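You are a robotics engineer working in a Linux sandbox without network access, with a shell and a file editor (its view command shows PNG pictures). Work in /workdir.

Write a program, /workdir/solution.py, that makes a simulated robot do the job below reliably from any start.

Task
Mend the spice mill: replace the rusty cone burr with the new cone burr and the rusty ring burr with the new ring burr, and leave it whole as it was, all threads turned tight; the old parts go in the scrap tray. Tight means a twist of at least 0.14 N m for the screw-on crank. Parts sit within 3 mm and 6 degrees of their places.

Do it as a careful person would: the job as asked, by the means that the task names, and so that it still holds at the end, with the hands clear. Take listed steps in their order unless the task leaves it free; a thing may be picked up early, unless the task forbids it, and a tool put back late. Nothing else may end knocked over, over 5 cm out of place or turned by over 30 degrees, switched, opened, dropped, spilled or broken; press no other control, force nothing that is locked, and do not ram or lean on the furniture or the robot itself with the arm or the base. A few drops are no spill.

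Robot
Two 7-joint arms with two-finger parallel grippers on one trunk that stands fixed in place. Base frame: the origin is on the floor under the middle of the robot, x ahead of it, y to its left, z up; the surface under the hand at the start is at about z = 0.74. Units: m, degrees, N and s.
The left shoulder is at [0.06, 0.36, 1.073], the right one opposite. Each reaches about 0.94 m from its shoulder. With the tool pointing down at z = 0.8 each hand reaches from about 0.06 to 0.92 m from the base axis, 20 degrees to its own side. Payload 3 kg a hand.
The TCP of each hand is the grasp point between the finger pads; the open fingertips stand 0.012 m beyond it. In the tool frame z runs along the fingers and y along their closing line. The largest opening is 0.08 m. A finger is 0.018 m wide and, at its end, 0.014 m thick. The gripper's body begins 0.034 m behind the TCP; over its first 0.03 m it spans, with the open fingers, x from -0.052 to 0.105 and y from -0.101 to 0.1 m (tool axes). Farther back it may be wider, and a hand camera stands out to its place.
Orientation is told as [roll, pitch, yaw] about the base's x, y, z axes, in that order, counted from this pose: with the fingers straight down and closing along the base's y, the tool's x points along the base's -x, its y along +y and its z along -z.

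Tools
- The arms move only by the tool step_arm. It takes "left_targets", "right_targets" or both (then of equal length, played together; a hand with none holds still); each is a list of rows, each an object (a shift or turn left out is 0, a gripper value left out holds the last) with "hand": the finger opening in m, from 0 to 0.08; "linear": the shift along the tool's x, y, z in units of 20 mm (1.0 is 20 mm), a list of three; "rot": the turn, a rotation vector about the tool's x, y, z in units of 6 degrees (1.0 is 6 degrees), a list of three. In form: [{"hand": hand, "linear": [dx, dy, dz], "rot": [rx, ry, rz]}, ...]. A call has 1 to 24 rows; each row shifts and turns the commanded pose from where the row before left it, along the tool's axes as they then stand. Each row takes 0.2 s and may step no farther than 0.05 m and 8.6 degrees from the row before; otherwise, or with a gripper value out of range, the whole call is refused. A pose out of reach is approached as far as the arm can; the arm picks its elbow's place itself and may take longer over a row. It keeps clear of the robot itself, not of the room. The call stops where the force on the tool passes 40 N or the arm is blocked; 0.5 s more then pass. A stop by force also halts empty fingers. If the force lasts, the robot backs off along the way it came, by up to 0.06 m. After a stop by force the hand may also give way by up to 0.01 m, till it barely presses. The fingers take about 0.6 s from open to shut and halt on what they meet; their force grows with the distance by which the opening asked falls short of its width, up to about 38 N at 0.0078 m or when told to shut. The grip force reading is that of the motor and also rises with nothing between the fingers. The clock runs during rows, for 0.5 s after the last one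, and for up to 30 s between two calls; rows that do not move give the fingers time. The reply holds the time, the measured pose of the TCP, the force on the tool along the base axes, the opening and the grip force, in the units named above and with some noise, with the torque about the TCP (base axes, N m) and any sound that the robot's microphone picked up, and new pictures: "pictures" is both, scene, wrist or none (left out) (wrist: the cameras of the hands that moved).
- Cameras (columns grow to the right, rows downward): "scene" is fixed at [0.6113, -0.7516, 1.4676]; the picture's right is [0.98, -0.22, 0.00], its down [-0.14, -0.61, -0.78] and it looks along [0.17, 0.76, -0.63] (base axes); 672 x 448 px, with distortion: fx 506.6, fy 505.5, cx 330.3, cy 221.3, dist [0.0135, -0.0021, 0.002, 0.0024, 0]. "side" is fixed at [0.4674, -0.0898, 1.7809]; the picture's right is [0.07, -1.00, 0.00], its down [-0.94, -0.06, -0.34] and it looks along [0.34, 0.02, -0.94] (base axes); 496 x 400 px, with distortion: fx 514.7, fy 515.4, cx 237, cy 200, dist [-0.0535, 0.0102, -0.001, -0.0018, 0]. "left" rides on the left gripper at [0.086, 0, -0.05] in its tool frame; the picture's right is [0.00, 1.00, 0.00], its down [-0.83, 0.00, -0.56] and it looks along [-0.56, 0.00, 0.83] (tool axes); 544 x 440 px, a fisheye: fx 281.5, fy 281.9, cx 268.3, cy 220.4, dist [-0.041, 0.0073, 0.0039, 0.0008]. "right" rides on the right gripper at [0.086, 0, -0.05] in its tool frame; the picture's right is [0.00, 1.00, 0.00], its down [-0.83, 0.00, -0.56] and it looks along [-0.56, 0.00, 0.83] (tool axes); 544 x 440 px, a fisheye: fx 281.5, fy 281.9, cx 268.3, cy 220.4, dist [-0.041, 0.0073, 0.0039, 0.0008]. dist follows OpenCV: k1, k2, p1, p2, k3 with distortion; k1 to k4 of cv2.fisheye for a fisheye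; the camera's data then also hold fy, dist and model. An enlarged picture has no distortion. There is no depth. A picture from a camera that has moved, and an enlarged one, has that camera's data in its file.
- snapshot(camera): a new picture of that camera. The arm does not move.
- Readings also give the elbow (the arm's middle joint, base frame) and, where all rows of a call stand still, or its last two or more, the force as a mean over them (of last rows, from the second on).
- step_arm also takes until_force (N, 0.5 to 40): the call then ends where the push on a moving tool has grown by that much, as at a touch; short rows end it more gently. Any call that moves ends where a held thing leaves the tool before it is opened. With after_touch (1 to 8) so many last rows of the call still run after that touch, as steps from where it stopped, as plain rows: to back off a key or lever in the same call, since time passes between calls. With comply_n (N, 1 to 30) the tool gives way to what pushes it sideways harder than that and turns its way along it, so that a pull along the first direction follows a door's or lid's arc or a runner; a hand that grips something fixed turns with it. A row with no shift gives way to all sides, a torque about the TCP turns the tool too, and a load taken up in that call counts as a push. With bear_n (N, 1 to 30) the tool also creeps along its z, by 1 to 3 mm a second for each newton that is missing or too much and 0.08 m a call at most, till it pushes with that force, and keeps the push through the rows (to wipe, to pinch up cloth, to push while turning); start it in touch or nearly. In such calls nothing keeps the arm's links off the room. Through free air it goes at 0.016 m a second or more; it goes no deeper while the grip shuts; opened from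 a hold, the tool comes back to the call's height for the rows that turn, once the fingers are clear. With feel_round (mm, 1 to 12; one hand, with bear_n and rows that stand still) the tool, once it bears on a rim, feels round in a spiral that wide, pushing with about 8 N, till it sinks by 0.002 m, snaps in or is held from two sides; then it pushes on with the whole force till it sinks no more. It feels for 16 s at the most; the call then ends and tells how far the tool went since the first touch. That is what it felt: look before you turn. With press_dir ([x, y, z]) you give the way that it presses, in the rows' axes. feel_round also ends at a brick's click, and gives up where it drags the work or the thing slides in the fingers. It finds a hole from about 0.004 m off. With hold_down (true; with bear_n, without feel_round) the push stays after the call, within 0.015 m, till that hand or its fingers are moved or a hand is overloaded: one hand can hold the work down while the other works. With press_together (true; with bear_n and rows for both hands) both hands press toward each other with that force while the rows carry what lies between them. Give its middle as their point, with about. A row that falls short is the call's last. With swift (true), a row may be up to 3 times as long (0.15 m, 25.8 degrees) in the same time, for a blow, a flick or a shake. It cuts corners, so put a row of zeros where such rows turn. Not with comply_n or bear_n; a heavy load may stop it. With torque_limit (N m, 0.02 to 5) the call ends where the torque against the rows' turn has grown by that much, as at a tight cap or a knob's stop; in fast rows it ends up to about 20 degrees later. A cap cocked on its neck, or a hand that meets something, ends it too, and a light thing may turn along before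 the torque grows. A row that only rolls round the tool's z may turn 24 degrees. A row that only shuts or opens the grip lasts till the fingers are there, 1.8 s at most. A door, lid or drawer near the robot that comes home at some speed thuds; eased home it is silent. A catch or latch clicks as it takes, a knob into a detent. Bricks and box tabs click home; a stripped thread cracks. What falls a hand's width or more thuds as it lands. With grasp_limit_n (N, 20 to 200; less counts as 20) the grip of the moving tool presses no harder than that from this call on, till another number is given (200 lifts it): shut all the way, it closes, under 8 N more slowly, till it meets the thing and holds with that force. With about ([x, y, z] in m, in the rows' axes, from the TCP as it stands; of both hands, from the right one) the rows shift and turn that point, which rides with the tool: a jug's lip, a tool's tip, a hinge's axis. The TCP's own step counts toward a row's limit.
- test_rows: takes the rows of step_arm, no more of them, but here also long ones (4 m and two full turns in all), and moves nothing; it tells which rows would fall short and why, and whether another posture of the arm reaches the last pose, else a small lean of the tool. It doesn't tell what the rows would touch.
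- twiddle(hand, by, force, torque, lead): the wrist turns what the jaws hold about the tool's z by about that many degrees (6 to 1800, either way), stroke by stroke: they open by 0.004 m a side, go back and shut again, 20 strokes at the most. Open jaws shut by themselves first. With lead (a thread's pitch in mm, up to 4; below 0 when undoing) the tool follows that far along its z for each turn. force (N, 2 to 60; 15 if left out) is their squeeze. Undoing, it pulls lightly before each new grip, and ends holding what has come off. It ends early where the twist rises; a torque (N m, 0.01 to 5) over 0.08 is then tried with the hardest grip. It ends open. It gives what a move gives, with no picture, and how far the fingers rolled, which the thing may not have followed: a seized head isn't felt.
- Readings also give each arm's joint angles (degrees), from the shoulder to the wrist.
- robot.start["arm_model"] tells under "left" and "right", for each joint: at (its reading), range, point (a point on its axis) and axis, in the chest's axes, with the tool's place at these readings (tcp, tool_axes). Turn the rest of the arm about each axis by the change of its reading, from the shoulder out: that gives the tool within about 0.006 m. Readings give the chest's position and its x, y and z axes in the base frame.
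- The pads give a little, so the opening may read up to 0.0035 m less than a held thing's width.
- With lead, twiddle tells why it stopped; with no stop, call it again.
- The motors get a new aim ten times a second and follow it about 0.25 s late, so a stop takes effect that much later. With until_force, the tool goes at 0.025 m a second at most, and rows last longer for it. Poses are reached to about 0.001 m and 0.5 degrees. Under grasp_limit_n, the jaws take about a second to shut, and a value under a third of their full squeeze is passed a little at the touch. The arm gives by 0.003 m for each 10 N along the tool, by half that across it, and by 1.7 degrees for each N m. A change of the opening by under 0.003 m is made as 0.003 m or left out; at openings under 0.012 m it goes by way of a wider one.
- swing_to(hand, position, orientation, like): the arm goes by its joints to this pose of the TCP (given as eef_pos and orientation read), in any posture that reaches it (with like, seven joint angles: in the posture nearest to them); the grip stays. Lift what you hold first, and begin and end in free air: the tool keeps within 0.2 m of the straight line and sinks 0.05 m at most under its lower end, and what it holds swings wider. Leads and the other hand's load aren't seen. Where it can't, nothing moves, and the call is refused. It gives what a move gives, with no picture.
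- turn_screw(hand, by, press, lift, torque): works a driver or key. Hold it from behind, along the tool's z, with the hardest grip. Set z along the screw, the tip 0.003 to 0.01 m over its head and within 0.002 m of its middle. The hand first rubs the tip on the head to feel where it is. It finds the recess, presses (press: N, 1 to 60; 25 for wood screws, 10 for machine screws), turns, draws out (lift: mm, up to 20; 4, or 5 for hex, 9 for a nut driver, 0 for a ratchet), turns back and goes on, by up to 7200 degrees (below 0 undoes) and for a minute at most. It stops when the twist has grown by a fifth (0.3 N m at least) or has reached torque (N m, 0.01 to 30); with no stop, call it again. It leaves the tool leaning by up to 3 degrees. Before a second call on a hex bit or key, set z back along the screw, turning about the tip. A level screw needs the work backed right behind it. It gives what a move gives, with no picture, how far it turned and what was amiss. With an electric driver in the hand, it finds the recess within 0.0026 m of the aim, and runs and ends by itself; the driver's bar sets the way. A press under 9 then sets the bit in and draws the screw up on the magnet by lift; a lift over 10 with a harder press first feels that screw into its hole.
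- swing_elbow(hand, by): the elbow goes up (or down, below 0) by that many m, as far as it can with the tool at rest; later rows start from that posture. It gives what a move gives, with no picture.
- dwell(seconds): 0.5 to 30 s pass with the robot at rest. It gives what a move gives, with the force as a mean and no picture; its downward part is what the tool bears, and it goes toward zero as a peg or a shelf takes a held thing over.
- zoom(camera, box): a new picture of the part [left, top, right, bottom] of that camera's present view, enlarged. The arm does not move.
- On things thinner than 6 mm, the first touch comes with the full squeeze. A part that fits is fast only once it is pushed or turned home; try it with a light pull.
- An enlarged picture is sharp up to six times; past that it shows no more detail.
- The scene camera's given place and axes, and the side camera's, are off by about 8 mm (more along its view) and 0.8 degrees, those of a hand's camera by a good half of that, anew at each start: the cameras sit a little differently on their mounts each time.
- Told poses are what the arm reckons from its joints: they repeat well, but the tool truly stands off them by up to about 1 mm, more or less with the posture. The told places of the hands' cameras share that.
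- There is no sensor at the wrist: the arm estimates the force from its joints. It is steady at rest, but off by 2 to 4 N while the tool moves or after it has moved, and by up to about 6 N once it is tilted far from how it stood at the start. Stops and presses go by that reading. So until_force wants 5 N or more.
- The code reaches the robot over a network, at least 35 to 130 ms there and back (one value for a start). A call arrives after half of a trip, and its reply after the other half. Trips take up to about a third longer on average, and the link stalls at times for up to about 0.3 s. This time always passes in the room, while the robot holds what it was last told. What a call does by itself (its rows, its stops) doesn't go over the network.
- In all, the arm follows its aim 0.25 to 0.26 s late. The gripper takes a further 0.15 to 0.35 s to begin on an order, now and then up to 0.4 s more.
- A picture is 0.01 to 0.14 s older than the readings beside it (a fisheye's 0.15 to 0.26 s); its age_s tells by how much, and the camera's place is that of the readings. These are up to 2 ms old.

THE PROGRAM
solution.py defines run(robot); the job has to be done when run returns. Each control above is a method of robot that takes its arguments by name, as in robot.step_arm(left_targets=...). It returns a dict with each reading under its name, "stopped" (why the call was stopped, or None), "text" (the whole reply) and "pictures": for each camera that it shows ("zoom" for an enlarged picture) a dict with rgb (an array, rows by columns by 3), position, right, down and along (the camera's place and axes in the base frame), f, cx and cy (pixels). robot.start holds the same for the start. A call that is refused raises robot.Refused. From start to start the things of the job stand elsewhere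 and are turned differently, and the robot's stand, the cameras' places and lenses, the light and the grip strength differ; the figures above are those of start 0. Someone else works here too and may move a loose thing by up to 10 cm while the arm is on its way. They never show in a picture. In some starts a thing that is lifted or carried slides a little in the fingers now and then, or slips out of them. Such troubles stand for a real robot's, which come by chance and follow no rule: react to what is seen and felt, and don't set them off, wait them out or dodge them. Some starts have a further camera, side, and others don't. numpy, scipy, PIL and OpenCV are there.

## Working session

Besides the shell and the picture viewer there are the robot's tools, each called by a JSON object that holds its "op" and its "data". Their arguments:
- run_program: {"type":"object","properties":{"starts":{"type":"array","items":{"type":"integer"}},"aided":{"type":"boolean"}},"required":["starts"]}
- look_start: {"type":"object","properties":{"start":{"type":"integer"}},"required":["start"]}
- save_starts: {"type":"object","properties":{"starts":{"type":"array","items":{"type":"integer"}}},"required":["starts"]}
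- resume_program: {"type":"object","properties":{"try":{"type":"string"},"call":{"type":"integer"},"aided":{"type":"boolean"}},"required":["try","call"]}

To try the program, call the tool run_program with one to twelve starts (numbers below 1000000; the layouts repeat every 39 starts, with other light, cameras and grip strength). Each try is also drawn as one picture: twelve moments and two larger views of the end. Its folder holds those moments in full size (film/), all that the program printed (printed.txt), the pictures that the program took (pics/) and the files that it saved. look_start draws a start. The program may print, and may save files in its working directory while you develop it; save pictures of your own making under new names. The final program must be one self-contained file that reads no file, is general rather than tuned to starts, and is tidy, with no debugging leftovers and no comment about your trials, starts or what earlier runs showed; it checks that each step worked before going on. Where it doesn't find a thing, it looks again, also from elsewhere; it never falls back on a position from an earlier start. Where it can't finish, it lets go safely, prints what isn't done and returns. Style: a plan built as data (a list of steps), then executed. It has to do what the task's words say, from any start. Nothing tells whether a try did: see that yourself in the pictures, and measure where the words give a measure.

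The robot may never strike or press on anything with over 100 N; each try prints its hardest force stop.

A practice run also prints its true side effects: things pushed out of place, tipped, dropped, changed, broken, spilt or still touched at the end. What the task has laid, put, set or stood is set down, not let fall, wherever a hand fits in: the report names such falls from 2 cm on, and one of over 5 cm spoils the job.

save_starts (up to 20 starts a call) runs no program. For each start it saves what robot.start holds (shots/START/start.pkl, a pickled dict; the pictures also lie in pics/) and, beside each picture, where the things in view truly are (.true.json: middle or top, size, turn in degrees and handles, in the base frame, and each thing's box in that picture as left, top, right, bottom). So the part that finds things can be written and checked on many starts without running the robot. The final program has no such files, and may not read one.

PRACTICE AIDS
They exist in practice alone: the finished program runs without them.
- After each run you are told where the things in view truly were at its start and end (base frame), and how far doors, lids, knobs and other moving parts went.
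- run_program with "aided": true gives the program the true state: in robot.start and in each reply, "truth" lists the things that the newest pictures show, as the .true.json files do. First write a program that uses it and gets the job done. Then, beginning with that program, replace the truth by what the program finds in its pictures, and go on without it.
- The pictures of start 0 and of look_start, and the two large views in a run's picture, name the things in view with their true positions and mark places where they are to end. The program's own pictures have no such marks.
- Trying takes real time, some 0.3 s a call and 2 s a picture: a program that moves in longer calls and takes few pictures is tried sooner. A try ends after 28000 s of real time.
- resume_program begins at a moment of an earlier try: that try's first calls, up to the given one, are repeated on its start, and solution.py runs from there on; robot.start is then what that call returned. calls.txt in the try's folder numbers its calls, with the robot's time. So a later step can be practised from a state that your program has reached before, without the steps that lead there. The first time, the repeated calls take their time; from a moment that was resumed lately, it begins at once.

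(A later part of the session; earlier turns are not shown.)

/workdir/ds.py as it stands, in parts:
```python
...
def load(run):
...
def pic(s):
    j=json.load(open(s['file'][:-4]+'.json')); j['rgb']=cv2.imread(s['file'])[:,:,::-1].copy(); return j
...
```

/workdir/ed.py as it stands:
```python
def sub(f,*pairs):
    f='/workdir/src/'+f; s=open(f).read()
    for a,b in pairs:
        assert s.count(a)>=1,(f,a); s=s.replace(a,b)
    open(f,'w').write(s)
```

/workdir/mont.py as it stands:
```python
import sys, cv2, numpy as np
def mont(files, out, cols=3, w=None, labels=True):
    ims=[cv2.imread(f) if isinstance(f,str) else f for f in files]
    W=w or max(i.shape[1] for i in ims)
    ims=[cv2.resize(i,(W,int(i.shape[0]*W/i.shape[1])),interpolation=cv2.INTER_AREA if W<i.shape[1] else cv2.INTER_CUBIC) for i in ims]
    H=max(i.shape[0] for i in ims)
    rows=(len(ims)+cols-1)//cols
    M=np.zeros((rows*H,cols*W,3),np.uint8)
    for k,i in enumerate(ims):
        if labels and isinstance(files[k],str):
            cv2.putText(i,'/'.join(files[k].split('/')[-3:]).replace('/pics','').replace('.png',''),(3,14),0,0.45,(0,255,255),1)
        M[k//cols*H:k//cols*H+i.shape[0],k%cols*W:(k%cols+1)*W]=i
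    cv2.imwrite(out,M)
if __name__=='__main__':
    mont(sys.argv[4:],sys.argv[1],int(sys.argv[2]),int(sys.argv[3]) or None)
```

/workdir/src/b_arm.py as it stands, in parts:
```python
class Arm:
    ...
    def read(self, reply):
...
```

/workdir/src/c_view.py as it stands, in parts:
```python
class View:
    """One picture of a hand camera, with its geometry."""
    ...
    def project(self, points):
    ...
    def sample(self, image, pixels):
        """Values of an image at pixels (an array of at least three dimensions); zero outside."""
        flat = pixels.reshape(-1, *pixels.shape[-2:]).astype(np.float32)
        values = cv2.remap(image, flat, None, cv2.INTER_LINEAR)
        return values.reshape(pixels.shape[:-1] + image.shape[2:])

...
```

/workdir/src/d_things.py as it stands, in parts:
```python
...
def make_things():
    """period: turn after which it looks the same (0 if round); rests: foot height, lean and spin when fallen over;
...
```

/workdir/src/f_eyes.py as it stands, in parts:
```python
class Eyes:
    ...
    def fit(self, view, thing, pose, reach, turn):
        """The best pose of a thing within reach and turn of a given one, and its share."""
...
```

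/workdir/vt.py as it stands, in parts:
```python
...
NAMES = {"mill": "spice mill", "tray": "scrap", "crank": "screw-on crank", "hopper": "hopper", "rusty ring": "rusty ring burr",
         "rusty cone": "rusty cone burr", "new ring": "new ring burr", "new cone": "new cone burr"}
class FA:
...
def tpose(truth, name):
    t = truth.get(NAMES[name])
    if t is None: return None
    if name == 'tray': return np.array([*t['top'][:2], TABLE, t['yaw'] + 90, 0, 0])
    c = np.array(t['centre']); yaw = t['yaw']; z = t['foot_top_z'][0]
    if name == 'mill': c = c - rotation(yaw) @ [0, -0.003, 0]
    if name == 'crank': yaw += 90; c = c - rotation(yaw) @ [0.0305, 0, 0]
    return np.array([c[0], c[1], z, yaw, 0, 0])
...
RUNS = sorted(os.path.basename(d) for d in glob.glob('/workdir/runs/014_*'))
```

{"op": "run_program", "data": {"starts": [3,8], "aided": true}}

```text
start 3: the program crashed; ended at 0 s after 0 calls; force stops 0; side effects: none; picture: runs/018_start3/film.png
truly, at the start (base frame, m): spice mill middle [0.649, -0.116, 0.824], turned -104.0 degrees; new cone burr middle [0.596, -0.326, 0.761], turned -107.0 degrees; new ring burr middle [0.778, -0.186, 0.752], turned -175.0 degrees; hopper middle [0.652, -0.116, 0.865], turned -104.0 degrees; screw-on crank middle [0.681, -0.123, 0.915], turned -104.0 degrees; rusty cone burr middle [0.652, -0.116, 0.849], turned -104.0 degrees; rusty ring burr middle [0.652, -0.116, 0.84], turned -104.0 degrees; scrap top [0.675, 0.22, 0.744], turned -90.0 degrees
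truly, at the end (base frame, m): spice mill middle [0.649, -0.116, 0.824], turned -104.0 degrees; new cone burr middle [0.596, -0.326, 0.761], turned -107.0 degrees; new ring burr middle [0.778, -0.186, 0.752], turned -175.0 degrees; hopper middle [0.652, -0.116, 0.865], turned -104.0 degrees; screw-on crank middle [0.681, -0.123, 0.915], turned -104.0 degrees; rusty cone burr middle [0.652, -0.116, 0.849], turned -104.0 degrees; rusty ring burr middle [0.652, -0.116, 0.84], turned -104.0 degrees; scrap top [0.675, 0.22, 0.744], turned -90.0 degrees
Traceback (most recent call last):
  File "solution.py", line 1097, in run
    _run(Spy(robot))
    ~~~~^^^^^^^^^^^^
  File "solution.py", line 1052, in run
    job = Job(robot)
  File "solution.py", line 816, in __init__
    self.arms = [Arm(robot, "right"), Arm(robot, "left")]
                 ~~~^^^^^^^^^^^^^^^^
  File "solution.py", line 101, in __init__
    self.first_view, self.first_pose = View(self, robot.start["pictures"][hand]), (self.pose[:3], self.axes)
                                       ~~~~^^^^^^^^^^^^^^^^^^^^^^^^^^^^^^^^^^^^^
  File "solution.py", line 274, in __init__
    self.edges = self.find_edges()
                 ~~~~~~~~~~~~~~~^^
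  File "solution.py", line 279, in find_edges
    shade = cv2.GaussianBlur(shade, (0, 0), 0.7 if self.fisheye else 1.3)
                                                   ^^^^^^^^^^^^
ValueError: The truth value of an array with more than one element is ambiguous. Use a.any() or a.all()

start 8: the program crashed; ended at 0 s after 0 calls; force stops 0; side effects: none; picture: runs/018_start8/film.png
truly, at the start (base frame, m): spice mill middle [0.62, -0.058, 0.824], turned -103.0 degrees; new cone burr middle [0.745, -0.002, 0.761], turned -82.0 degrees; new ring burr middle [0.587, -0.221, 0.752], turned -161.0 degrees; hopper middle [0.623, -0.059, 0.865], turned -103.0 degrees; screw-on crank middle [0.653, -0.066, 0.915], turned -103.0 degrees; rusty cone burr middle [0.623, -0.059, 0.849], turned -103.0 degrees; rusty ring burr middle [0.623, -0.059, 0.84], turned -103.0 degrees; scrap top [0.675, 0.22, 0.744], turned -90.0 degrees
truly, at the end (base frame, m): spice mill middle [0.62, -0.058, 0.824], turned -103.0 degrees; new cone burr middle [0.745, -0.002, 0.761], turned -82.0 degrees; new ring burr middle [0.587, -0.221, 0.752], turned -161.0 degrees; hopper middle [0.623, -0.059, 0.865], turned -103.0 degrees; screw-on crank middle [0.653, -0.066, 0.915], turned -103.0 degrees; rusty cone burr middle [0.623, -0.059, 0.849], turned -103.0 degrees; rusty ring burr middle [0.623, -0.059, 0.84], turned -103.0 degrees; scrap top [0.675, 0.22, 0.744], turned -90.0 degrees
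Traceback (most recent call last):
  File "solution.py", line 1097, in run
    _run(Spy(robot))
    ~~~~^^^^^^^^^^^^
  File "solution.py", line 1052, in run
    job = Job(robot)
  File "solution.py", line 816, in __init__
    self.arms = [Arm(robot, "right"), Arm(robot, "left")]
                 ~~~^^^^^^^^^^^^^^^^
  File "solution.py", line 101, in __init__
    self.first_view, self.first_pose = View(self, robot.start["pictures"][hand]), (self.pose[:3], self.axes)
                                       ~~~~^^^^^^^^^^^^^^^^^^^^^^^^^^^^^^^^^^^^^
  File "solution.py", line 274, in __init__
    self.edges = self.find_edges()
                 ~~~~~~~~~~~~~~~^^
  File "solution.py", line 279, in find_edges
    shade = cv2.GaussianBlur(shade, (0, 0), 0.7 if self.fisheye else 1.3)
                                                   ^^^^^^^^^^^^
ValueError: The truth value of an array with more than one element is ambiguous. Use a.any() or a.all()
```

```bash
cd /workdir; python3 -c "
from ed import sub
sub('c_view.py',('self.fisheye = picture[\"dist\"] if','self.fisheye = list(picture[\"dist\"]) if'))"; ./mk
```

```text
1097 ../solution.py
```

{"op": "run_program", "data": {"starts": [3], "aided": true}}

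```text
start 3: the program ran to its end; ended at 783 s after 492 calls; force stops 1, the hardest at 43 N; side effects: cm crank is still touched; picture: runs/019_start3/film.png
truly, at the start (base frame, m): spice mill middle [0.649, -0.116, 0.824], turned -104.0 degrees; new cone burr middle [0.596, -0.326, 0.761], turned -107.0 degrees; new ring burr middle [0.778, -0.186, 0.752], turned -175.0 degrees; hopper middle [0.652, -0.116, 0.865], turned -104.0 degrees; screw-on crank middle [0.681, -0.123, 0.915], turned -104.0 degrees; rusty cone burr middle [0.652, -0.116, 0.849], turned -104.0 degrees; rusty ring burr middle [0.652, -0.116, 0.84], turned -104.0 degrees; scrap top [0.675, 0.22, 0.744], turned -90.0 degrees
truly, at the end (base frame, m): spice mill middle [0.649, -0.118, 0.824], turned -104.0 degrees; new cone burr middle [0.651, -0.119, 0.849], turned -127.0 degrees; new ring burr middle [0.651, -0.119, 0.84], turned 5.0 degrees; hopper middle [0.651, -0.119, 0.865], turned -104.0 degrees; screw-on crank middle [0.67, -0.143, 0.917], turned -142.0 degrees; rusty cone burr middle [0.634, 0.202, 0.765], turned 72.0 degrees; rusty ring burr middle [0.676, 0.238, 0.756], turned -83.0 degrees; scrap top [0.675, 0.22, 0.744], turned -90.0 degrees; leaflet middle [0.937, -0.052, 0.873], turned -91.0 degrees; scrap tray middle [0.675, 0.22, 0.752], turned -90.0 degrees
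Trying again: the rusty cone is not where it was.
Stopped: the rows must be a list of 1 to 24 entries. Not done: [('move', 'crank', 'mill'), ('withdraw',)]
The hands could not be taken away: the right arm was stopped: stopped in row 3 (right hand): the force on the tool passed its limit at 43 N (the readings are from after the stop); the commanded pose is now the measured one.
```

```bash
cd /workdir; grep -vE "stroke|\] red |rim" runs/019_start3/log.txt | cut -c1-150; grep stroke runs/019_start3/log.txt | tail -8 | cut -c1-120
```

```text
[3 #6] find mill table [ 0.654 -0.128  0.74 ] [0.5] [  0.655  -0.123   0.735 -13.992   0.      0.   ] err [ 2.677 -6.424 -4.767] tilt 0
[30 #21] calibrate left 6 [-2.158  2.149 -4.81 ] 0.39
[30 #22] sight mill 0.71 [-0.056 -0.212  0.     0.234  0.     0.   ] err [-1.285  0.362  0.   ] tilt 0
[30 #23] sight hopper 0.77 [ 0.    0.    0.   76.16  0.    0.  ] err [-1.374 -0.364  0.   ] tilt 0
[30 #24] sight crank 0.5 [  0.084   0.      0.    -13.643   0.      0.   ] err [-0.696 -0.742  0.   ] tilt 0
[63 #39] calibrate right 6 [ 3.215 -0.611 -5.586] 0.52
[63 #40] sight mill 0.71 [0.233 0.149 0.    0.082 0.    0.   ] err [-0.13  -0.004  0.   ] tilt 0
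[63 #41] sight hopper 0.75 [-0.093  0.056  0.     0.375  0.     0.   ] err [-0.313 -0.674  0.   ] tilt 0
[63 #42] sight crank 0.63 [-0.093  0.084  0.    -0.267  0.     0.   ] err [ 0.281 -1.024  0.   ] tilt 0
[72 #45] find tray table [0.674 0.216 0.74 ] [0.61] [ 0.677  0.215  0.74  -0.236  0.     0.   ] err [ 2.056 -4.876]
[72 #47] find new ring table [ 0.778 -0.196  0.74 ] [0.54] [ 0.776 -0.188  0.74   0.     0.     0.   ] err [-1.896 -1.724  0.   ] tilt 0
[72 #49] find new cone table [ 0.594 -0.328  0.74 ] [0.62] [ 0.595 -0.327  0.74   0.     0.     0.   ] err [-0.715 -0.997  0.   ] tilt 0
[72 #49] transfer crank right [ 0.652 -0.117  0.914 61.09   0.   ] table
[79 #52] sight mill 0.59 [-0.353 -0.212  0.    -0.189  0.     0.   ] err [-0.483 -0.216  0.   ] tilt 0
[84 #54] sight crank 0.47 [0.543 1.06  0.    0.178 0.    0.   ] err [ 0.565 -0.26   0.   ] tilt 0
[187 #108] pull True -0.0
[201 #115] pull False 5.8
[204 #117] put crank table [ 0.73  -0.49   0.758  0.     0.   ]
[214 #120] inhand crank 0.63 [-0.115  0.432  1.539] 0.14 w 0.03 err [-0.217  0.271  0.939] tilt 0
[219 #124] inhand crank 0.61 [-0.553 -0.358  1.633] 0.38 w 0.03 err [-1.563  0.185  0.833] tilt 0
[225 #128] touch True 1.13
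[228 #131] sight crank 0.66 [1.671 0.056 0.    0.662 0.    0.   ] err [ 0.565 -0.405  0.   ] tilt 0
[228 #131] settled True 1.67 0
[231 #132] transfer hopper right [ 0.651 -0.117  0.889 76.535  0.   ] table
[236 #135] sight mill 0.64 [0.555 0.315 0.    0.091 0.    0.   ] err [0.072 0.1   0.   ] tilt 0
[241 #137] sight hopper 0.67 [-0.295  0.525  0.    -0.208  0.     0.   ] err [-0.313 -0.101  0.   ] tilt 0
[256 #147] put hopper table [ 0.415 -0.035  0.795  0.     0.   ]
[260 #149] inhand hopper 0.46 [ 1.204 -0.07  -0.062] 0.36 w 0.02 err [ 0.615 -0.163 -0.362] tilt 0
[265 #152] inhand hopper 0.54 [ 0.448 -0.07   0.03 ] 0.88 w 0.02 err [ 0.317 -0.063  0.931] tilt 1
[272 #157] touch True -0.06
[275 #160] sight hopper 0.71 [ 1.208 -0.399  0.    -0.31   0.     0.   ] err [ 0.208 -0.399  0.   ] tilt 0
[275 #160] settled True 1.27 -76.65
[283 #164] transfer rusty ring left [ 0.652 -0.117  0.85  60.    45.   ] tray
[289 #167] sight mill 0.59 [-1.035  0.408  0.     0.003  0.     0.   ] err [-0.963  0.508  0.   ] tilt 0
[298 #171] sight rusty ring 0.85 [0.104 0.    0.    0.    0.    0.   ] err [-0.949 -0.218  0.   ] tilt 0
[311 #179] put rusty ring tray [ 0.677  0.233  0.766 80.    45.   ]
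[315 #181] sight tray 0.52 [-2.84   4.328  0.    -0.057  0.     0.   ] err [-0.785 -0.547]
[315 #182] inhand rusty ring 0.8 [-0.821  0.235  0.895] 0.35 w 0.05 err [-0.848 -0.659  0.177] tilt 1
[321 #185] inhand rusty ring 0.79 [-0.415  0.616  0.986] 0.71 w 0.05 err [-1.052 -0.093  0.368] tilt 1
[326 #188] touch True 0.27
[329 #191] sight rusty ring 0.83 [0.37 0.37 0.   0.   0.   0.  ] err [-1.341 -0.177  0.   ] tilt 0
[329 #191] settled True 0.52 0
[332 #192] transfer rusty cone left [ 0.651 -0.116  0.865 50.    45.   ] tray
[338 #195] sight mill 0.76 [-0.24  0.    0.    0.    0.    0.  ] err [-1.203  0.508  0.   ] tilt 0
[345 #199] sight rusty cone 0.0 [ 0.35  -0.104  0.     0.     0.     0.   ] err [-0.942 -0.321  0.   ] tilt 0
[345 #199] TROUBLE the rusty cone is not where it was
[350 #204] find mill table [ 0.658 -0.116  0.74 ] [0.77] [  0.651  -0.117   0.74  -13.843   0.      0.   ] err [-0.979  0.2    0.   ] tilt 0
[350 #206] find rusty cone mill [ 0.651 -0.117  0.828] [0.78] [ 0.651 -0.116  0.828  0.     0.     0.   ] err [-0.802 -0.093  0.   ] tilt 0
[350 #206] transfer rusty cone left [ 0.651 -0.116  0.865 50.    45.   ] tray
[355 #209] sight mill 0.76 [-0.156  0.056  0.     0.005  0.     0.   ] err [-1.135  0.256  0.   ] tilt 0
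[363 #213] sight rusty cone 0.59 [0.062 0.48  0.    0.    0.    0.   ] err [-1.162  0.011  0.   ] tilt 0
[383 #224] put rusty cone tray [   0.634    0.202    0.781 -140.      45.   ]
[390 #227] sight tray 0.61 [-0.533  0.212  0.     0.148  0.     0.   ] err [-1.317 -0.336]
[390 #228] inhand rusty cone 0.62 [ 0.731 -0.634  0.519] -0.52 w 0.02 err [-0.852 -0.015  0.494] tilt 0
[397 #232] inhand rusty cone 0.65 [ 0.433 -0.959  0.438] 0.21 w 0.02 err [-0.315  0.533  0.031] tilt 0
[404 #237] touch True 0.42
[407 #240] sight rusty cone 0.78 [-0.83   0.197  0.     0.     0.     0.   ] err [-1.239  0.066  0.   ] tilt 0
[407 #240] settled True 0.85 0
[416 #244] transfer new cone right [ 0.595 -0.327  0.777  0.    45.   ] mill
[421 #247] sight new cone 0.74 [0.934 0.166 0.    0.    0.    0.   ] err [ 0.219 -0.831  0.   ] tilt 0
[425 #251] sight new cone 0.67 [0.454 0.646 0.    0.    0.    0.   ] err [ 0.673 -0.185  0.   ] tilt 0
[439 #260] put new cone mill [  0.651  -0.116   0.865 -20.     45.   ]
[443 #262] sight mill 0.47 [ 0.644 -0.471  0.     0.019  0.     0.   ] err [-0.491 -1.214  0.   ] tilt 0
[443 #263] inhand new cone 0.72 [-0.519 -0.189  0.731] 0.65 w 0.02 err [0.541 0.016 0.821] tilt 1
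[450 #267] inhand new cone 0.72 [ 0.063  0.032 -0.589] 0.61 w 0.02 err [ 1.077 -0.174 -0.214] tilt 0
[460 #271] touch True -0.71
[463 #274] sight new cone 0.61 [ 0.636 -0.156  0.     0.     0.     0.   ] err [ 1.055 -1.096  0.   ] tilt 0
[463 #274] settled True 0.65 0
[471 #278] transfer new ring right [  0.776  -0.188   0.762 180.      0.   ] table
[480 #282] sight new ring 0.8 [2.166 1.446 0.    0.    0.    0.   ] err [ 0.27  -0.278  0.   ] tilt 0
[484 #286] sight new ring 0.81 [-0.924  0.     0.     0.     0.     0.   ] err [-0.654 -0.278  0.   ] tilt 0
[499 #295] put new ring table [ 0.555 -0.315  0.762  0.     0.   ]
[507 #298] inhand new ring 0.59 [ 0.848 -0.062  0.249] -0.31 w 0.05 err [ 1.853 -0.156  0.249] tilt 0
[513 #302] inhand new ring 0.66 [-0.522 -0.18   1.121] 0.42 w 0.05 err [ 0.372 -0.474  0.821] tilt 0
[519 #306] touch True 0.72
[522 #309] sight new ring 0.79 [ 0.715 -0.328  0.     0.     0.     0.   ] err [ 0.715 -0.328  0.   ] tilt 0
[522 #309] settled True 0.79 0
[524 #310] transfer new ring right [  0.556  -0.315   0.762 -19.8    45.   ] mill
[530 #313] sight new ring 0.86 [-1.254 -0.746  0.     0.     0.     0.   ] err [-0.539 -1.074  0.   ] tilt 0
[534 #317] sight new ring 0.85 [1.076 0.485 0.    0.    0.    0.   ] err [ 0.538 -0.589  0.   ] tilt 0
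[544 #322] put new ring mill [  0.651  -0.117   0.85  -20.     45.   ]
[547 #324] sight mill 0.44 [ 0.343 -0.389  0.     0.109  0.     0.   ] err [-0.148 -1.603  0.   ] tilt 0
[547 #325] inhand new ring 0.82 [-0.288 -0.093  0.494] 0.49 w 0.05 err [ 1.095 -0.278 -0.423] tilt 0
[552 #327] inhand new ring 0.82 [-0.245 -0.267  0.494] 0.18 w 0.05 err [ 0.789 -0.747  0.165] tilt 0
[560 #332] touch True 0.16
[564 #335] sight new ring 0.81 [0.    0.093 0.    0.    0.    0.   ] err [ 0.763 -0.236  0.   ] tilt 0
[564 #335] settled True 0.09 0
[566 #336] transfer hopper right [ 0.416 -0.035  0.795 -0.21   0.   ] mill
[570 #339] sight hopper 0.81 [-0.644 -0.333  0.    -0.339  0.     0.   ] err [-0.436 -0.732  0.   ] tilt 0
[575 #343] sight hopper 0.71 [0.953 0.149 0.    0.116 0.    0.   ] err [ 0.518 -0.583  0.   ] tilt 0
[589 #352] put hopper mill [ 0.652 -0.117  0.889 76.501  0.   ]
[593 #354] sight mill 0.52 [-0.408  0.233  0.    -0.02   0.     0.   ] err [-0.557 -1.37   0.   ] tilt 0
[593 #355] inhand hopper 0.53 [-1.032  0.252  0.56 ] 0.09 w 0.02 err [-0.275  0.553 -0.54 ] tilt 0
[603 #359] inhand hopper 0.48 [-0.959  0.178  0.569] 0.05 w 0.02 err [ 0.295 -0.073  0.469] tilt 0
[609 #362] touch True 0.47
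[612 #365] sight hopper 0.67 [ 0.056 -0.249  0.    -0.065  0.     0.   ] err [-0.59  -0.344  0.   ] tilt 0
[612 #365] settled True 0.26 -0.15
[614 #366] transfer crank right [ 0.732 -0.49   0.758 30.862  0.   ] mill
[619 #369] sight crank 0.6 [-0.881 -0.492  0.    -0.359  0.     0.   ] err [-0.317 -0.897  0.   ] tilt 0
[622 #371] sight crank 0.67 [0.788 0.555 0.    0.3   0.    0.   ] err [ 0.471 -0.343  0.   ] tilt 0
[634 #378] put crank mill [ 0.651 -0.117  0.921 91.036  0.   ]
[638 #380] sight mill 0.6 [ 0.093 -0.572  0.    -0.274  0.     0.   ] err [-0.463 -1.942  0.   ] tilt 0
[638 #381] inhand crank 0.64 [-1.365  0.235  0.599] 0.71 w 0.03 err [-0.655 -1.262  0.199] tilt 0
[646 #385] inhand crank 0.59 [-1.8    0.339  0.69 ] 0.44 w 0.03 err [-0.253 -1.993  0.49 ] tilt 0
[653 #390] touch True 1.59
[697 #414] pull True 0.0
[783 #459] STOP step_arm stopped in row 3 (right hand): the force on the tool passed its limit at 43 N (the reading
[677 #403] stroke 1.16 [  0.651  -0.116   0.92  151.6     0.3  ] stopped in row 3 (right hand): the torque grew by the a
[691 #411] stroke 1.53 [ 0.652 -0.115  0.919 75.9   -0.1  ] stopped in row 7 (right hand): the torque grew by the amount
[708 #420] stroke 2.2 [  0.652  -0.117   0.919 -49.7     0.2  ] None
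[720 #426] stroke 2.86 [  0.652  -0.117   0.918 -50.     -0.1  ] None
[731 #431] stroke 3.53 [  0.652  -0.117   0.917 -50.5    -0.1  ] None
[742 #437] stroke 4.2 [  0.651  -0.117   0.916 -50.9     0.2  ] None
[758 #444] stroke 4.87 [  0.652  -0.117   0.915 -51.     -0.1  ] None
[771 #451] stroke 5.06 [  0.651  -0.116   0.915 117.5    -0.1  ] stopped in row 8 (right hand): the torque grew by the a
```

```bash
cd /workdir; grep -E "\] red " runs/019_start3/log.txt | awk '{printf "%s %s %s | ", $4,$5,$6}'; echo; cat > t_red.py <<'E'
from vt import *
exec(open('src/d_things.py').read())
TH=make_things(); M=pickle.load(open('mounts.pkl','rb'))
np.set_printoptions(precision=2)
for n in ('new ring','rusty ring','new cone','rusty cone'):
    R=[]
    for run in RUNS:
        for s in ds.load(run):
            if s['tag']=='sight' and s['name']==n and NAMES[n] in s['truth']:
                v=View(FA(M[run,s['hand']]),ds.pic(s)); t=TH[n]
                p,sh=v.fit(t.outline,tpose(s['truth'],n),[0.002,0.002,0,0,0,0],0.002)
                c=v.sample(v.colour,v.project(p[:3]+t.core[:,:3])[None])[0]; d=c[:,0]-c[:,1]
                R.append([*np.percentile(d,[25,50,75]),np.median(c[:,0]-c[:,2])])
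    R=np.array(R); print(n,'min',R.min(0),'med',np.median(R,0),'max',R.max(0))
E
python3 t_red.py
```

```text
new ring -0.07 | new cone -0.02 | rusty ring 0.54 | rusty ring 0.62 | rusty cone 0.33 | rusty cone 0.38 | rusty cone 0.39 | rusty cone 0.57 | new cone 0.05 | new cone 0.06 | new cone 0.03 | new ring 0.01 | new ring -0.12 | new ring -0.13 | new ring 0.04 | new ring 0.05 | new ring 0.03 | 
new ring min [-0.13 -0.07 -0.02 -0.02] med [0.02 0.04 0.06 0.14] max [0.06 0.08 0.13 0.43]
rusty ring min [0.5  0.51 0.52 1.01] med [0.59 0.6  0.61 1.51] max [0.69 0.71 0.75 2.19]
new cone min [-0.03 -0.02 -0.01  0.05] med [0.03 0.04 0.05 0.14] max [0.15 0.18 0.19 0.54]
rusty cone min [0.07 0.48 0.5  0.98] med [0.38 0.55 0.56 1.15] max [0.75 0.76 0.77 2.3 ]
```

```bash
cd /workdir/src && wc -l *.py && cat a_head.py b_arm.py c_view.py
```

```text
   87 a_head.py
  171 b_arm.py
  104 c_view.py
   35 d_shapes.py
   68 d_things.py
   34 dev.py
   72 dev_aided.py
   79 e_room.py
  116 f_eyes.py
  149 g_plan.py
  254 h_job.py
   28 x_tight.py
   23 x_undo.py
 1220 total
"""Mend the spice mill: take it apart, swap both burrs, and build it up again.

Everything is found with the hand cameras, which are first calibrated on the hopper's rim.
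A hand pose is [x, y, z, yaw, tilt] of the middle of the pads; a positive tilt raises the camera.
Lengths are in metres and angles in degrees.
"""
import cv2
import numpy as np
from scipy.optimize import least_squares
from scipy.spatial.transform import Rotation

PLAN = [
    ("survey",),
    ("find", "mill"),
    ("calibrate", "left"),
    ("calibrate", "right"),
    ("find", "tray", "new ring", "new cone"),
    ("move", "crank", "table"),
    ("move", "hopper", "table"),
    ("move", "rusty ring", "tray"),
    ("move", "rusty cone", "tray"),
    ("move", "new cone", "mill"),
    ("move", "new ring", "mill"),
    ("move", "hopper", "mill"),
    ("move", "crank", "mill"),
    ("withdraw",),
]

TABLE = 0.74
TRAVEL = TABLE + 0.26       # height at which a hand and its load clear everything
PLATE = TABLE + 0.088       # top plate of the mill
SHAFT = TABLE + 0.168       # tip of the shaft
HUB = TABLE + 0.156         # top of the hopper's hub, where the tight crank sits
TRAY_FLOOR = TABLE + 0.004
PITCH, TURNS = 0.00125, 6    # of the crank's thread
TIGHT = 0.2                 # twist that the crank has to resist, in N m
STROKE = 270                # a whole number of the flutes in the crank's hub
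LEAN = 45                   # tilt that keeps the palm off the shaft while a burr is held
STEEPEST = 50               # tilt that still keeps the palm off the table
TOUCH = 7                   # force that counts as a touch, in N
PAD = 0.003                 # from the TCP to the middle of the pads
SEEN = 0.3                  # share of an outline that has to show where a thing is expected
FOUND = 0.42                # the same, where it is searched for
LOOKOUTS = [("right", [0.45, -0.32, TABLE + 0.42, 0, -8]), ("left", [0.45, 0.22, TABLE + 0.42, 0, -8]),
            ("right", [0.62, -0.2, TABLE + 0.36, 30, 25]), ("left", [0.62, 0.1, TABLE + 0.36, -30, 25]),
            ("right", [0.55, -0.3, TABLE + 0.3, 90, 0]), ("left", [0.55, 0.2, TABLE + 0.3, -90, 0])]
# turn from the arm's heading, tilt, height of the hand, shift to its side
CALIBRATION_VIEWS = [(0, 0, TRAVEL + 0.12, 0), (0, 0, TRAVEL, 0.05), (80, 0, TRAVEL, -0.04),
                     (160, 0, TRAVEL + 0.02, 0), (170, LEAN, TRAVEL, 0.04), (100, LEAN, TRAVEL + 0.04, -0.03)]
UP = np.array([0.0, 0.0, 1.0])


class Trouble(Exception):
    """A step did not work as planned."""


def wrap(angle, period=360):
    return (angle + period / 2) % period - period / 2


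def rotation(yaw, tilt=0.0):
    """Rotation matrices for a tilt about y followed by a turn about z."""
    angles = np.stack(np.broadcast_arrays(yaw, tilt), -1)
    matrices = Rotation.from_euler("ZY", angles.reshape(-1, 2), degrees=True).as_matrix()
    return matrices.reshape(angles.shape[:-1] + (3, 3))


def tool_axes(pose):
    return rotation(pose[..., 3], pose[..., 4]) * [-1, 1, -1]


def at_height(pose, z):
    pose = np.array(pose, float)
    pose[..., 2] = z
    return pose


def grid(*axes):
    return np.stack(np.meshgrid(*axes, indexing="ij"), -1).reshape(-1, len(axes))


def between(start, end, step=0.04, turn=8.0):
    """Evenly spaced poses that lead from start (left out) to end."""
    change = end - start
    count = max(np.linalg.norm(change[..., :3], axis=-1).max() / step,
                np.linalg.norm(change[..., 3:], axis=-1).max() / turn, 1)
    return list(np.linspace(start, end, int(np.ceil(count)) + 1)[1:])


class Arm:
    """Readings, kinematics and motions of one arm."""

    def __init__(self, robot, hand):
        self.robot, self.hand = robot, hand
        self.side = 1 if hand == "left" else -1
        self.model = {key: np.array(value) for key, value in robot.start["arm_model"][hand].items()}
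        self.chest = np.array(robot.start["chest position"])
        self.mount = np.zeros(6)
        self.pose, self.load = np.zeros(5), None
        self.read(robot.start)
        self.first_view, self.first_pose = View(self, robot.start["pictures"][hand]), (self.pose[:3], self.axes)
        self.home = np.array([0.44, 0.4 * self.side, TRAVEL + 0.1, 0, 0])
        joints = self.joints[None]
        for pose in between(self.pose, self.home, 0.01):
            joints = self.follow(joints, pose[None])[0]
        self.home_joints = joints[0]

    def read(self, reply):
        value = lambda name: np.array(reply[f"{self.hand}_{name}"], float)
        turned = Rotation.from_euler("xyz", value("orientation"), degrees=True)
        yaw, tilt, _ = turned.as_euler("ZYX", degrees=True)
        self.axes = turned.as_matrix() * [-1, 1, -1]
        self.pose = np.array([*value("eef_pos") + PAD * self.axes[:, 2],
                              self.pose[3] + wrap(yaw - self.pose[3]), tilt])
        self.joints = value("joint angles")
        self.width = float(value("gripper_width"))

    def chain(self, joints):
        """Pad position, tool axes, and each joint's point and axis, for many postures at once."""
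        model = self.model
        turn, shift = np.tile(np.eye(3), (len(joints), 1, 1)), self.chest
        points, axes = [], []
        for angle, point, axis in zip(np.radians(joints - model["at"]).T, model["point"], model["axis"]):
            points.append(shift + turn @ point)
            axes.append(turn @ axis)
            turn = turn @ Rotation.from_rotvec(np.outer(angle, axis)).as_matrix()
            shift = points[-1] - turn @ point
        tool = turn @ model["tool_axes"].T
        return shift + turn @ model["tcp"] + PAD * tool[..., 2], tool, np.stack(points, 1), np.stack(axes, 1)

    def follow(self, joints, poses):
        """Postures for poses near those of the given ones, and the degrees that their joints have to spare."""
        low, high = self.model["range"].T.copy()
        low[3] = 30     # the elbow is stretched here
        wanted = tool_axes(poses)
        damping = np.diag([1e-4, 1e-4, 2e-3, 1e-4, 1e-4, 1e-4, 1e-4])
        for _ in range(3):
            place, tool, points, axes = self.chain(joints)
            turn = Rotation.from_matrix(wanted @ tool.swapaxes(1, 2)).as_rotvec()
            error = np.hstack([poses[:, :3] - place, 0.3 * turn])
            slopes = np.concatenate([np.cross(axes, place[:, None] - points), 0.3 * axes], 2)
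            pull = slopes @ error[..., None]
            pull[:, 2, 0] -= 2e-4 * np.radians(joints[:, 2])
            change = np.linalg.solve(slopes @ slopes.swapaxes(1, 2) + damping, pull)[..., 0]
            joints = np.clip(joints + np.degrees(change).clip(-15, 15), low, high)
        spare = np.minimum(joints - low, high - joints).min(1)
        return joints, np.where(np.linalg.norm(error, axis=1) < 0.004, spare, -1.0)

    def rows(self, poses):
        """The rows that lead from the present pose through the given ones."""
        rows, place, axes = [], self.pose[:3] - PAD * self.axes[:, 2], self.axes
        for pose in poses:
            next_axes = tool_axes(pose)
            next_place = pose[:3] - PAD * next_axes[:, 2]
            turn = Rotation.from_matrix(axes.T @ next_axes).as_rotvec(degrees=True)
            rows.append({"linear": (axes.T @ (next_place - place) / 0.02).tolist(), "rot": (turn / 6).tolist()})
            place, axes = next_place, next_axes
        return rows

    def play(self, rows, yaw=None, **options):
        """Play rows that end at the given yaw; gives the reason for a stop, or None."""
        before = self.pose[3], self.joints[6]
        reply = self.robot.step_arm(**{f"{self.hand}_targets": rows}, **options)
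        self.read(reply)
        if yaw is None or reply["stopped"]:
            yaw = before[0] + self.side * (self.joints[6] - before[1])
        self.pose[3] = yaw + wrap(self.pose[3] - yaw)
        return reply["stopped"]

    def through(self, *ends):
        """Move through free air along straight lines, and come to rest."""
        poses = [self.pose]
        for end in ends:
            poses += between(poses[-1], end, *((0.025, 6) if self.load else (0.04, 7.5)))
        poses = poses[1:] + poses[-1:] * 2
        rows = self.rows(poses)
        for first in range(0, len(rows), 24):
            stop = self.play(rows[first:first + 24], poses[first:first + 24][-1][3])
            if stop:
                raise Trouble(f"the {self.hand} arm was stopped: {stop}")

    def settle(self, pose):
        """Move to a pose nearby and correct what is left over."""
        for _ in range(3):
            self.through(pose)
            if np.linalg.norm(self.pose[:3] - pose[:3]) < 0.0005:
                return
        if np.linalg.norm(self.pose[:3] - pose[:3]) > 0.003:
            raise Trouble(f"the {self.hand} hand does not reach its place")

    def travel(self, pose):
        """Rise, then cross the table to a pose that is high enough."""
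        self.through(at_height(self.pose, max(self.pose[2], TRAVEL)), pose)

    def go_home(self):
        """Rise, draw back, and swing into the resting posture."""
        if np.abs(self.joints - self.home_joints).max() < 10:
            return
        self.through(at_height(self.pose, max(self.pose[2], TRAVEL)))
        self.play(self.rows(between(self.pose, self.pose + (self.home - self.pose) * [0.3, 0.3, 0.7, 0, 0])))
        reply = self.robot.swing_to(hand=self.hand, position=(self.home[:3] + PAD * UP).tolist(),
                                    orientation=[0, 0, 0], like=self.home_joints.tolist())
        self.pose[3] = 0
        self.read(reply)
        if reply["stopped"]:
            raise Trouble(f"the {self.hand} arm was stopped: {reply['stopped']}")

    def probe(self, z, step=0.005):
        """Move straight up or down to a height; tells whether a touch ended it early."""
        while abs(z - self.pose[2]) > 0.0015:
            poses = between(self.pose, at_height(self.pose, z), step)
            if self.play(self.rows(poses[:24]), until_force=TOUCH):
                self.rest()
                return True
            if len(poses) <= 24:
                break
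        return False

    def feel(self):
        """Bear down and feel round for the hole that the held part belongs in."""
        self.play([{}] * 3, bear_n=8, feel_round=5, press_dir=(self.axes.T @ -UP).tolist())

    def rest(self):
        self.play([{}] * 2)

    def grip(self, width):
        self.play([{"hand": width}, {}, {}])

    def roll(self, angle, lead=0.0, per_row=24, **options):
        """Turn the upright hand, anticlockwise from above, rising by lead with each turn."""
        count = int(np.ceil(abs(angle) / per_row))
        row = {"rot": [0, 0, -angle / count / 6], "linear": [0, 0, -lead * angle / 360 / count / 0.02]}
        return self.play([row] * count, self.pose[3] + angle, **options)

    def roll_room(self):
        """How far the upright hand can still turn clockwise and anticlockwise."""
        return np.abs(np.sort(self.side * (self.model["range"][6] - self.joints[6]))).tolist()

    def snapshot(self):
        return View(self, self.robot.snapshot(camera=self.hand)["pictures"][self.hand])

    def pixels(self, pose, points):
        """Where points would lie in the camera's picture with the hand at a pose."""
        place, axes = self.first_pose
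        return self.first_view.project(place + (points - pose[:3]) @ tool_axes(pose) @ axes.T)

    def shows(self, pose, point, margin=0.2):
        """Whether the camera would have a point in view, that share of the picture from its sides and the palm."""
        column, row = self.pixels(pose, point) / self.first_view.size
        return margin < column < 1 - margin and 0.7 * margin < row < 0.8 - margin

    def look(self, point, radius):
        """An enlarged picture of the ball of that radius round a point."""
        pixels = self.pixels(self.pose, point + radius * np.vstack([np.eye(3), -np.eye(3), grid(*[[-0.57, 0.57]] * 3)]))
        size = self.first_view.size
        low = np.clip(pixels.min(0), 20, size - 60)
        box = [int(edge) for edge in (*low, *np.clip(pixels.max(0), low + 40, size - 20))]
        return View(self, self.robot.zoom(camera=self.hand, box=box)["pictures"]["zoom"])


class View:
    """One picture of a hand camera, with its geometry."""

    def __init__(self, arm, picture):
        self.arm, self.rgb = arm, np.asarray(picture["rgb"])
        self.told_place = np.array(picture["position"], float)
        told = np.column_stack([picture["right"], picture["down"], picture["along"]])
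        self.told_axes = Rotation.from_matrix(told).as_matrix()
        self.focal = np.array([picture["f"], picture.get("fy", picture["f"])])
        self.centre = np.array([picture["cx"], picture["cy"]])
        self.fisheye = list(picture["dist"]) if picture.get("model") == "fisheye" else None
        self.size = np.array(self.rgb.shape[1::-1])
        self.colour = np.log(cv2.GaussianBlur(self.rgb.astype(np.float32), (0, 0), 1) + 4)
        self.edges = self.find_edges()

    def find_edges(self):
        """Thin edges as vectors at twice the angle of their normals, of length one where they are clear."""
        shade = np.sqrt(self.rgb.astype(np.float32) / 255 + 0.02)
        shade = cv2.GaussianBlur(shade, (0, 0), 0.7 if self.fisheye else 1.3)
        across, down = (cv2.Sobel(shade, cv2.CV_32F, *order) / 8 for order in ((1, 0), (0, 1)))
        doubled = ((across + 1j * down) ** 2).sum(-1)
        slope = np.sqrt(doubled) * 1e4
        thin = cv2.Canny(np.int16(slope.real), np.int16(slope.imag), 20, 40, L2gradient=True) > 0
        edges = thin * doubled / (np.abs(doubled) + 0.008 ** 2)
        return np.dstack([edges.real, edges.imag]).astype(np.float32)

    def frame(self):
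        """Place and axes of the camera, corrected for how it sits on its mount."""
        shift, turn = self.arm.mount[:3], self.arm.mount[3:]
        return self.told_place + self.told_axes @ shift, self.told_axes @ Rotation.from_rotvec(turn).as_matrix()

    def project(self, points):
        place, axes = self.frame()
        local = (points - place) @ axes
        if self.fisheye is None:
            return local[..., :2] / np.maximum(local[..., 2:], 1e-3) * self.focal + self.centre
        across = np.hypot(local[..., :1], local[..., 1:2]) + 1e-9
        angle = np.arctan2(across, local[..., 2:])
        angle = angle * np.polyval([*self.fisheye[::-1], 1], angle ** 2)
        return local[..., :2] / across * angle * self.focal + self.centre

    def sample(self, image, pixels):
        """Values of an image at pixels (an array of at least three dimensions); zero outside."""
        flat = pixels.reshape(-1, *pixels.shape[-2:]).astype(np.float32)
        values = cv2.remap(image, flat, None, cv2.INTER_LINEAR)
        return values.reshape(pixels.shape[:-1] + image.shape[2:])

    def trace(self, outline, poses):
        """Pixels of an outline at each pose, and the stretch in the picture that each of them stands for."""
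        axes = Rotation.from_euler("ZYZ", poses[:, 3:], degrees=True).as_matrix()
        points, tangents, normals = (outline[:, first:first + 3] @ axes.swapaxes(1, 2) for first in (0, 3, 6))
        points += poses[:, None, :3]
        rays = self.frame()[0] - points
        flanks = outline[:, 9] != 0
        aside = np.cross(tangents[:, flanks], rays[:, flanks])
        points[:, flanks] += outline[flanks, 9:] * aside / (np.linalg.norm(aside, axis=-1, keepdims=True) + 1e-12)
        pixels = self.project(points)
        facing = (rays * normals).sum(-1, keepdims=True) >= 0
        return pixels, (self.project(points + 0.1 * tangents) - pixels) * facing

    def match(self, outline, poses, slack):
        """For each pose, the share of the outline that has an edge along it within the slack."""
        distance = np.linalg.norm(poses[:, :3].mean(0) + outline[:, :3].mean(0) - self.frame()[0])
        blur = max(slack * self.focal[0] / distance, 1.0)
        field = cv2.GaussianBlur(self.edges, (0, 0), blur) * blur * np.sqrt(2 * np.pi)
        field /= np.maximum(np.linalg.norm(field, axis=-1, keepdims=True), 1)
        shares = []
        for some in np.array_split(poses, len(poses) // 2000 + 1):
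            pixels, stretch = self.trace(outline, some)
            (x, y), (cosine, sine) = np.moveaxis(stretch, -1, 0), np.moveaxis(self.sample(field, pixels), -1, 0)
            length = np.hypot(x, y) + 1e-9
            shares.append((((y * y - x * x) * cosine - 2 * x * y * sine) / length).sum(1) / length.sum(1))
        return np.concatenate(shares)

    def fit(self, outline, pose, spans, step, moves=np.eye(6), doubt=0.0):
        """The pose [x, y, z, yaw, lean, spin] near a given one that matches best, and its share.

        It is sought within spans along the moves; a metre's departure costs doubt of the share."""
        degrees = np.degrees(1 / np.linalg.norm(outline[:, :3], axis=1).max())
        spans, units = np.asarray(spans, float), np.array([1, 1, 1, degrees, degrees, degrees])
        moves, counts = (moves * units[:, None])[spans > 0], np.round(spans / units / step)[spans > 0]

        def rate(offsets):
            shares = self.match(outline, pose + offsets @ moves, max(0.6 * step, 0.0003))
            return shares - doubt * np.linalg.norm(offsets, axis=1)

        offsets = step * grid(*[np.arange(-count, count + 1) for count in counts])
        shares, peaks = rate(offsets), []
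        while len(peaks) < 6 and shares.max() > -1:
            peaks.append(offsets[shares.argmax()])
            shares[np.abs(offsets - peaks[-1]).max(1) < 1.5 * step] = -1
        while step > 0.0001:
            step *= 0.6
            offsets = np.array(peaks)[:, None] + step * grid(*[[0, -1, 1]] * len(moves))
            shares = rate(np.vstack(offsets)).reshape(len(peaks), -1)
            peaks = offsets[np.arange(len(peaks)), shares.argmax(1)]
        return pose + peaks[shares.max(1).argmax()] @ moves, shares.max()

    def redness(self, points):
        """How much redder than green the picture is at three quarters of the points, at least."""
        red, green, _ = self.sample(self.colour, self.project(points)[None])[0].T
        return np.percentile(red - green, 25)
```

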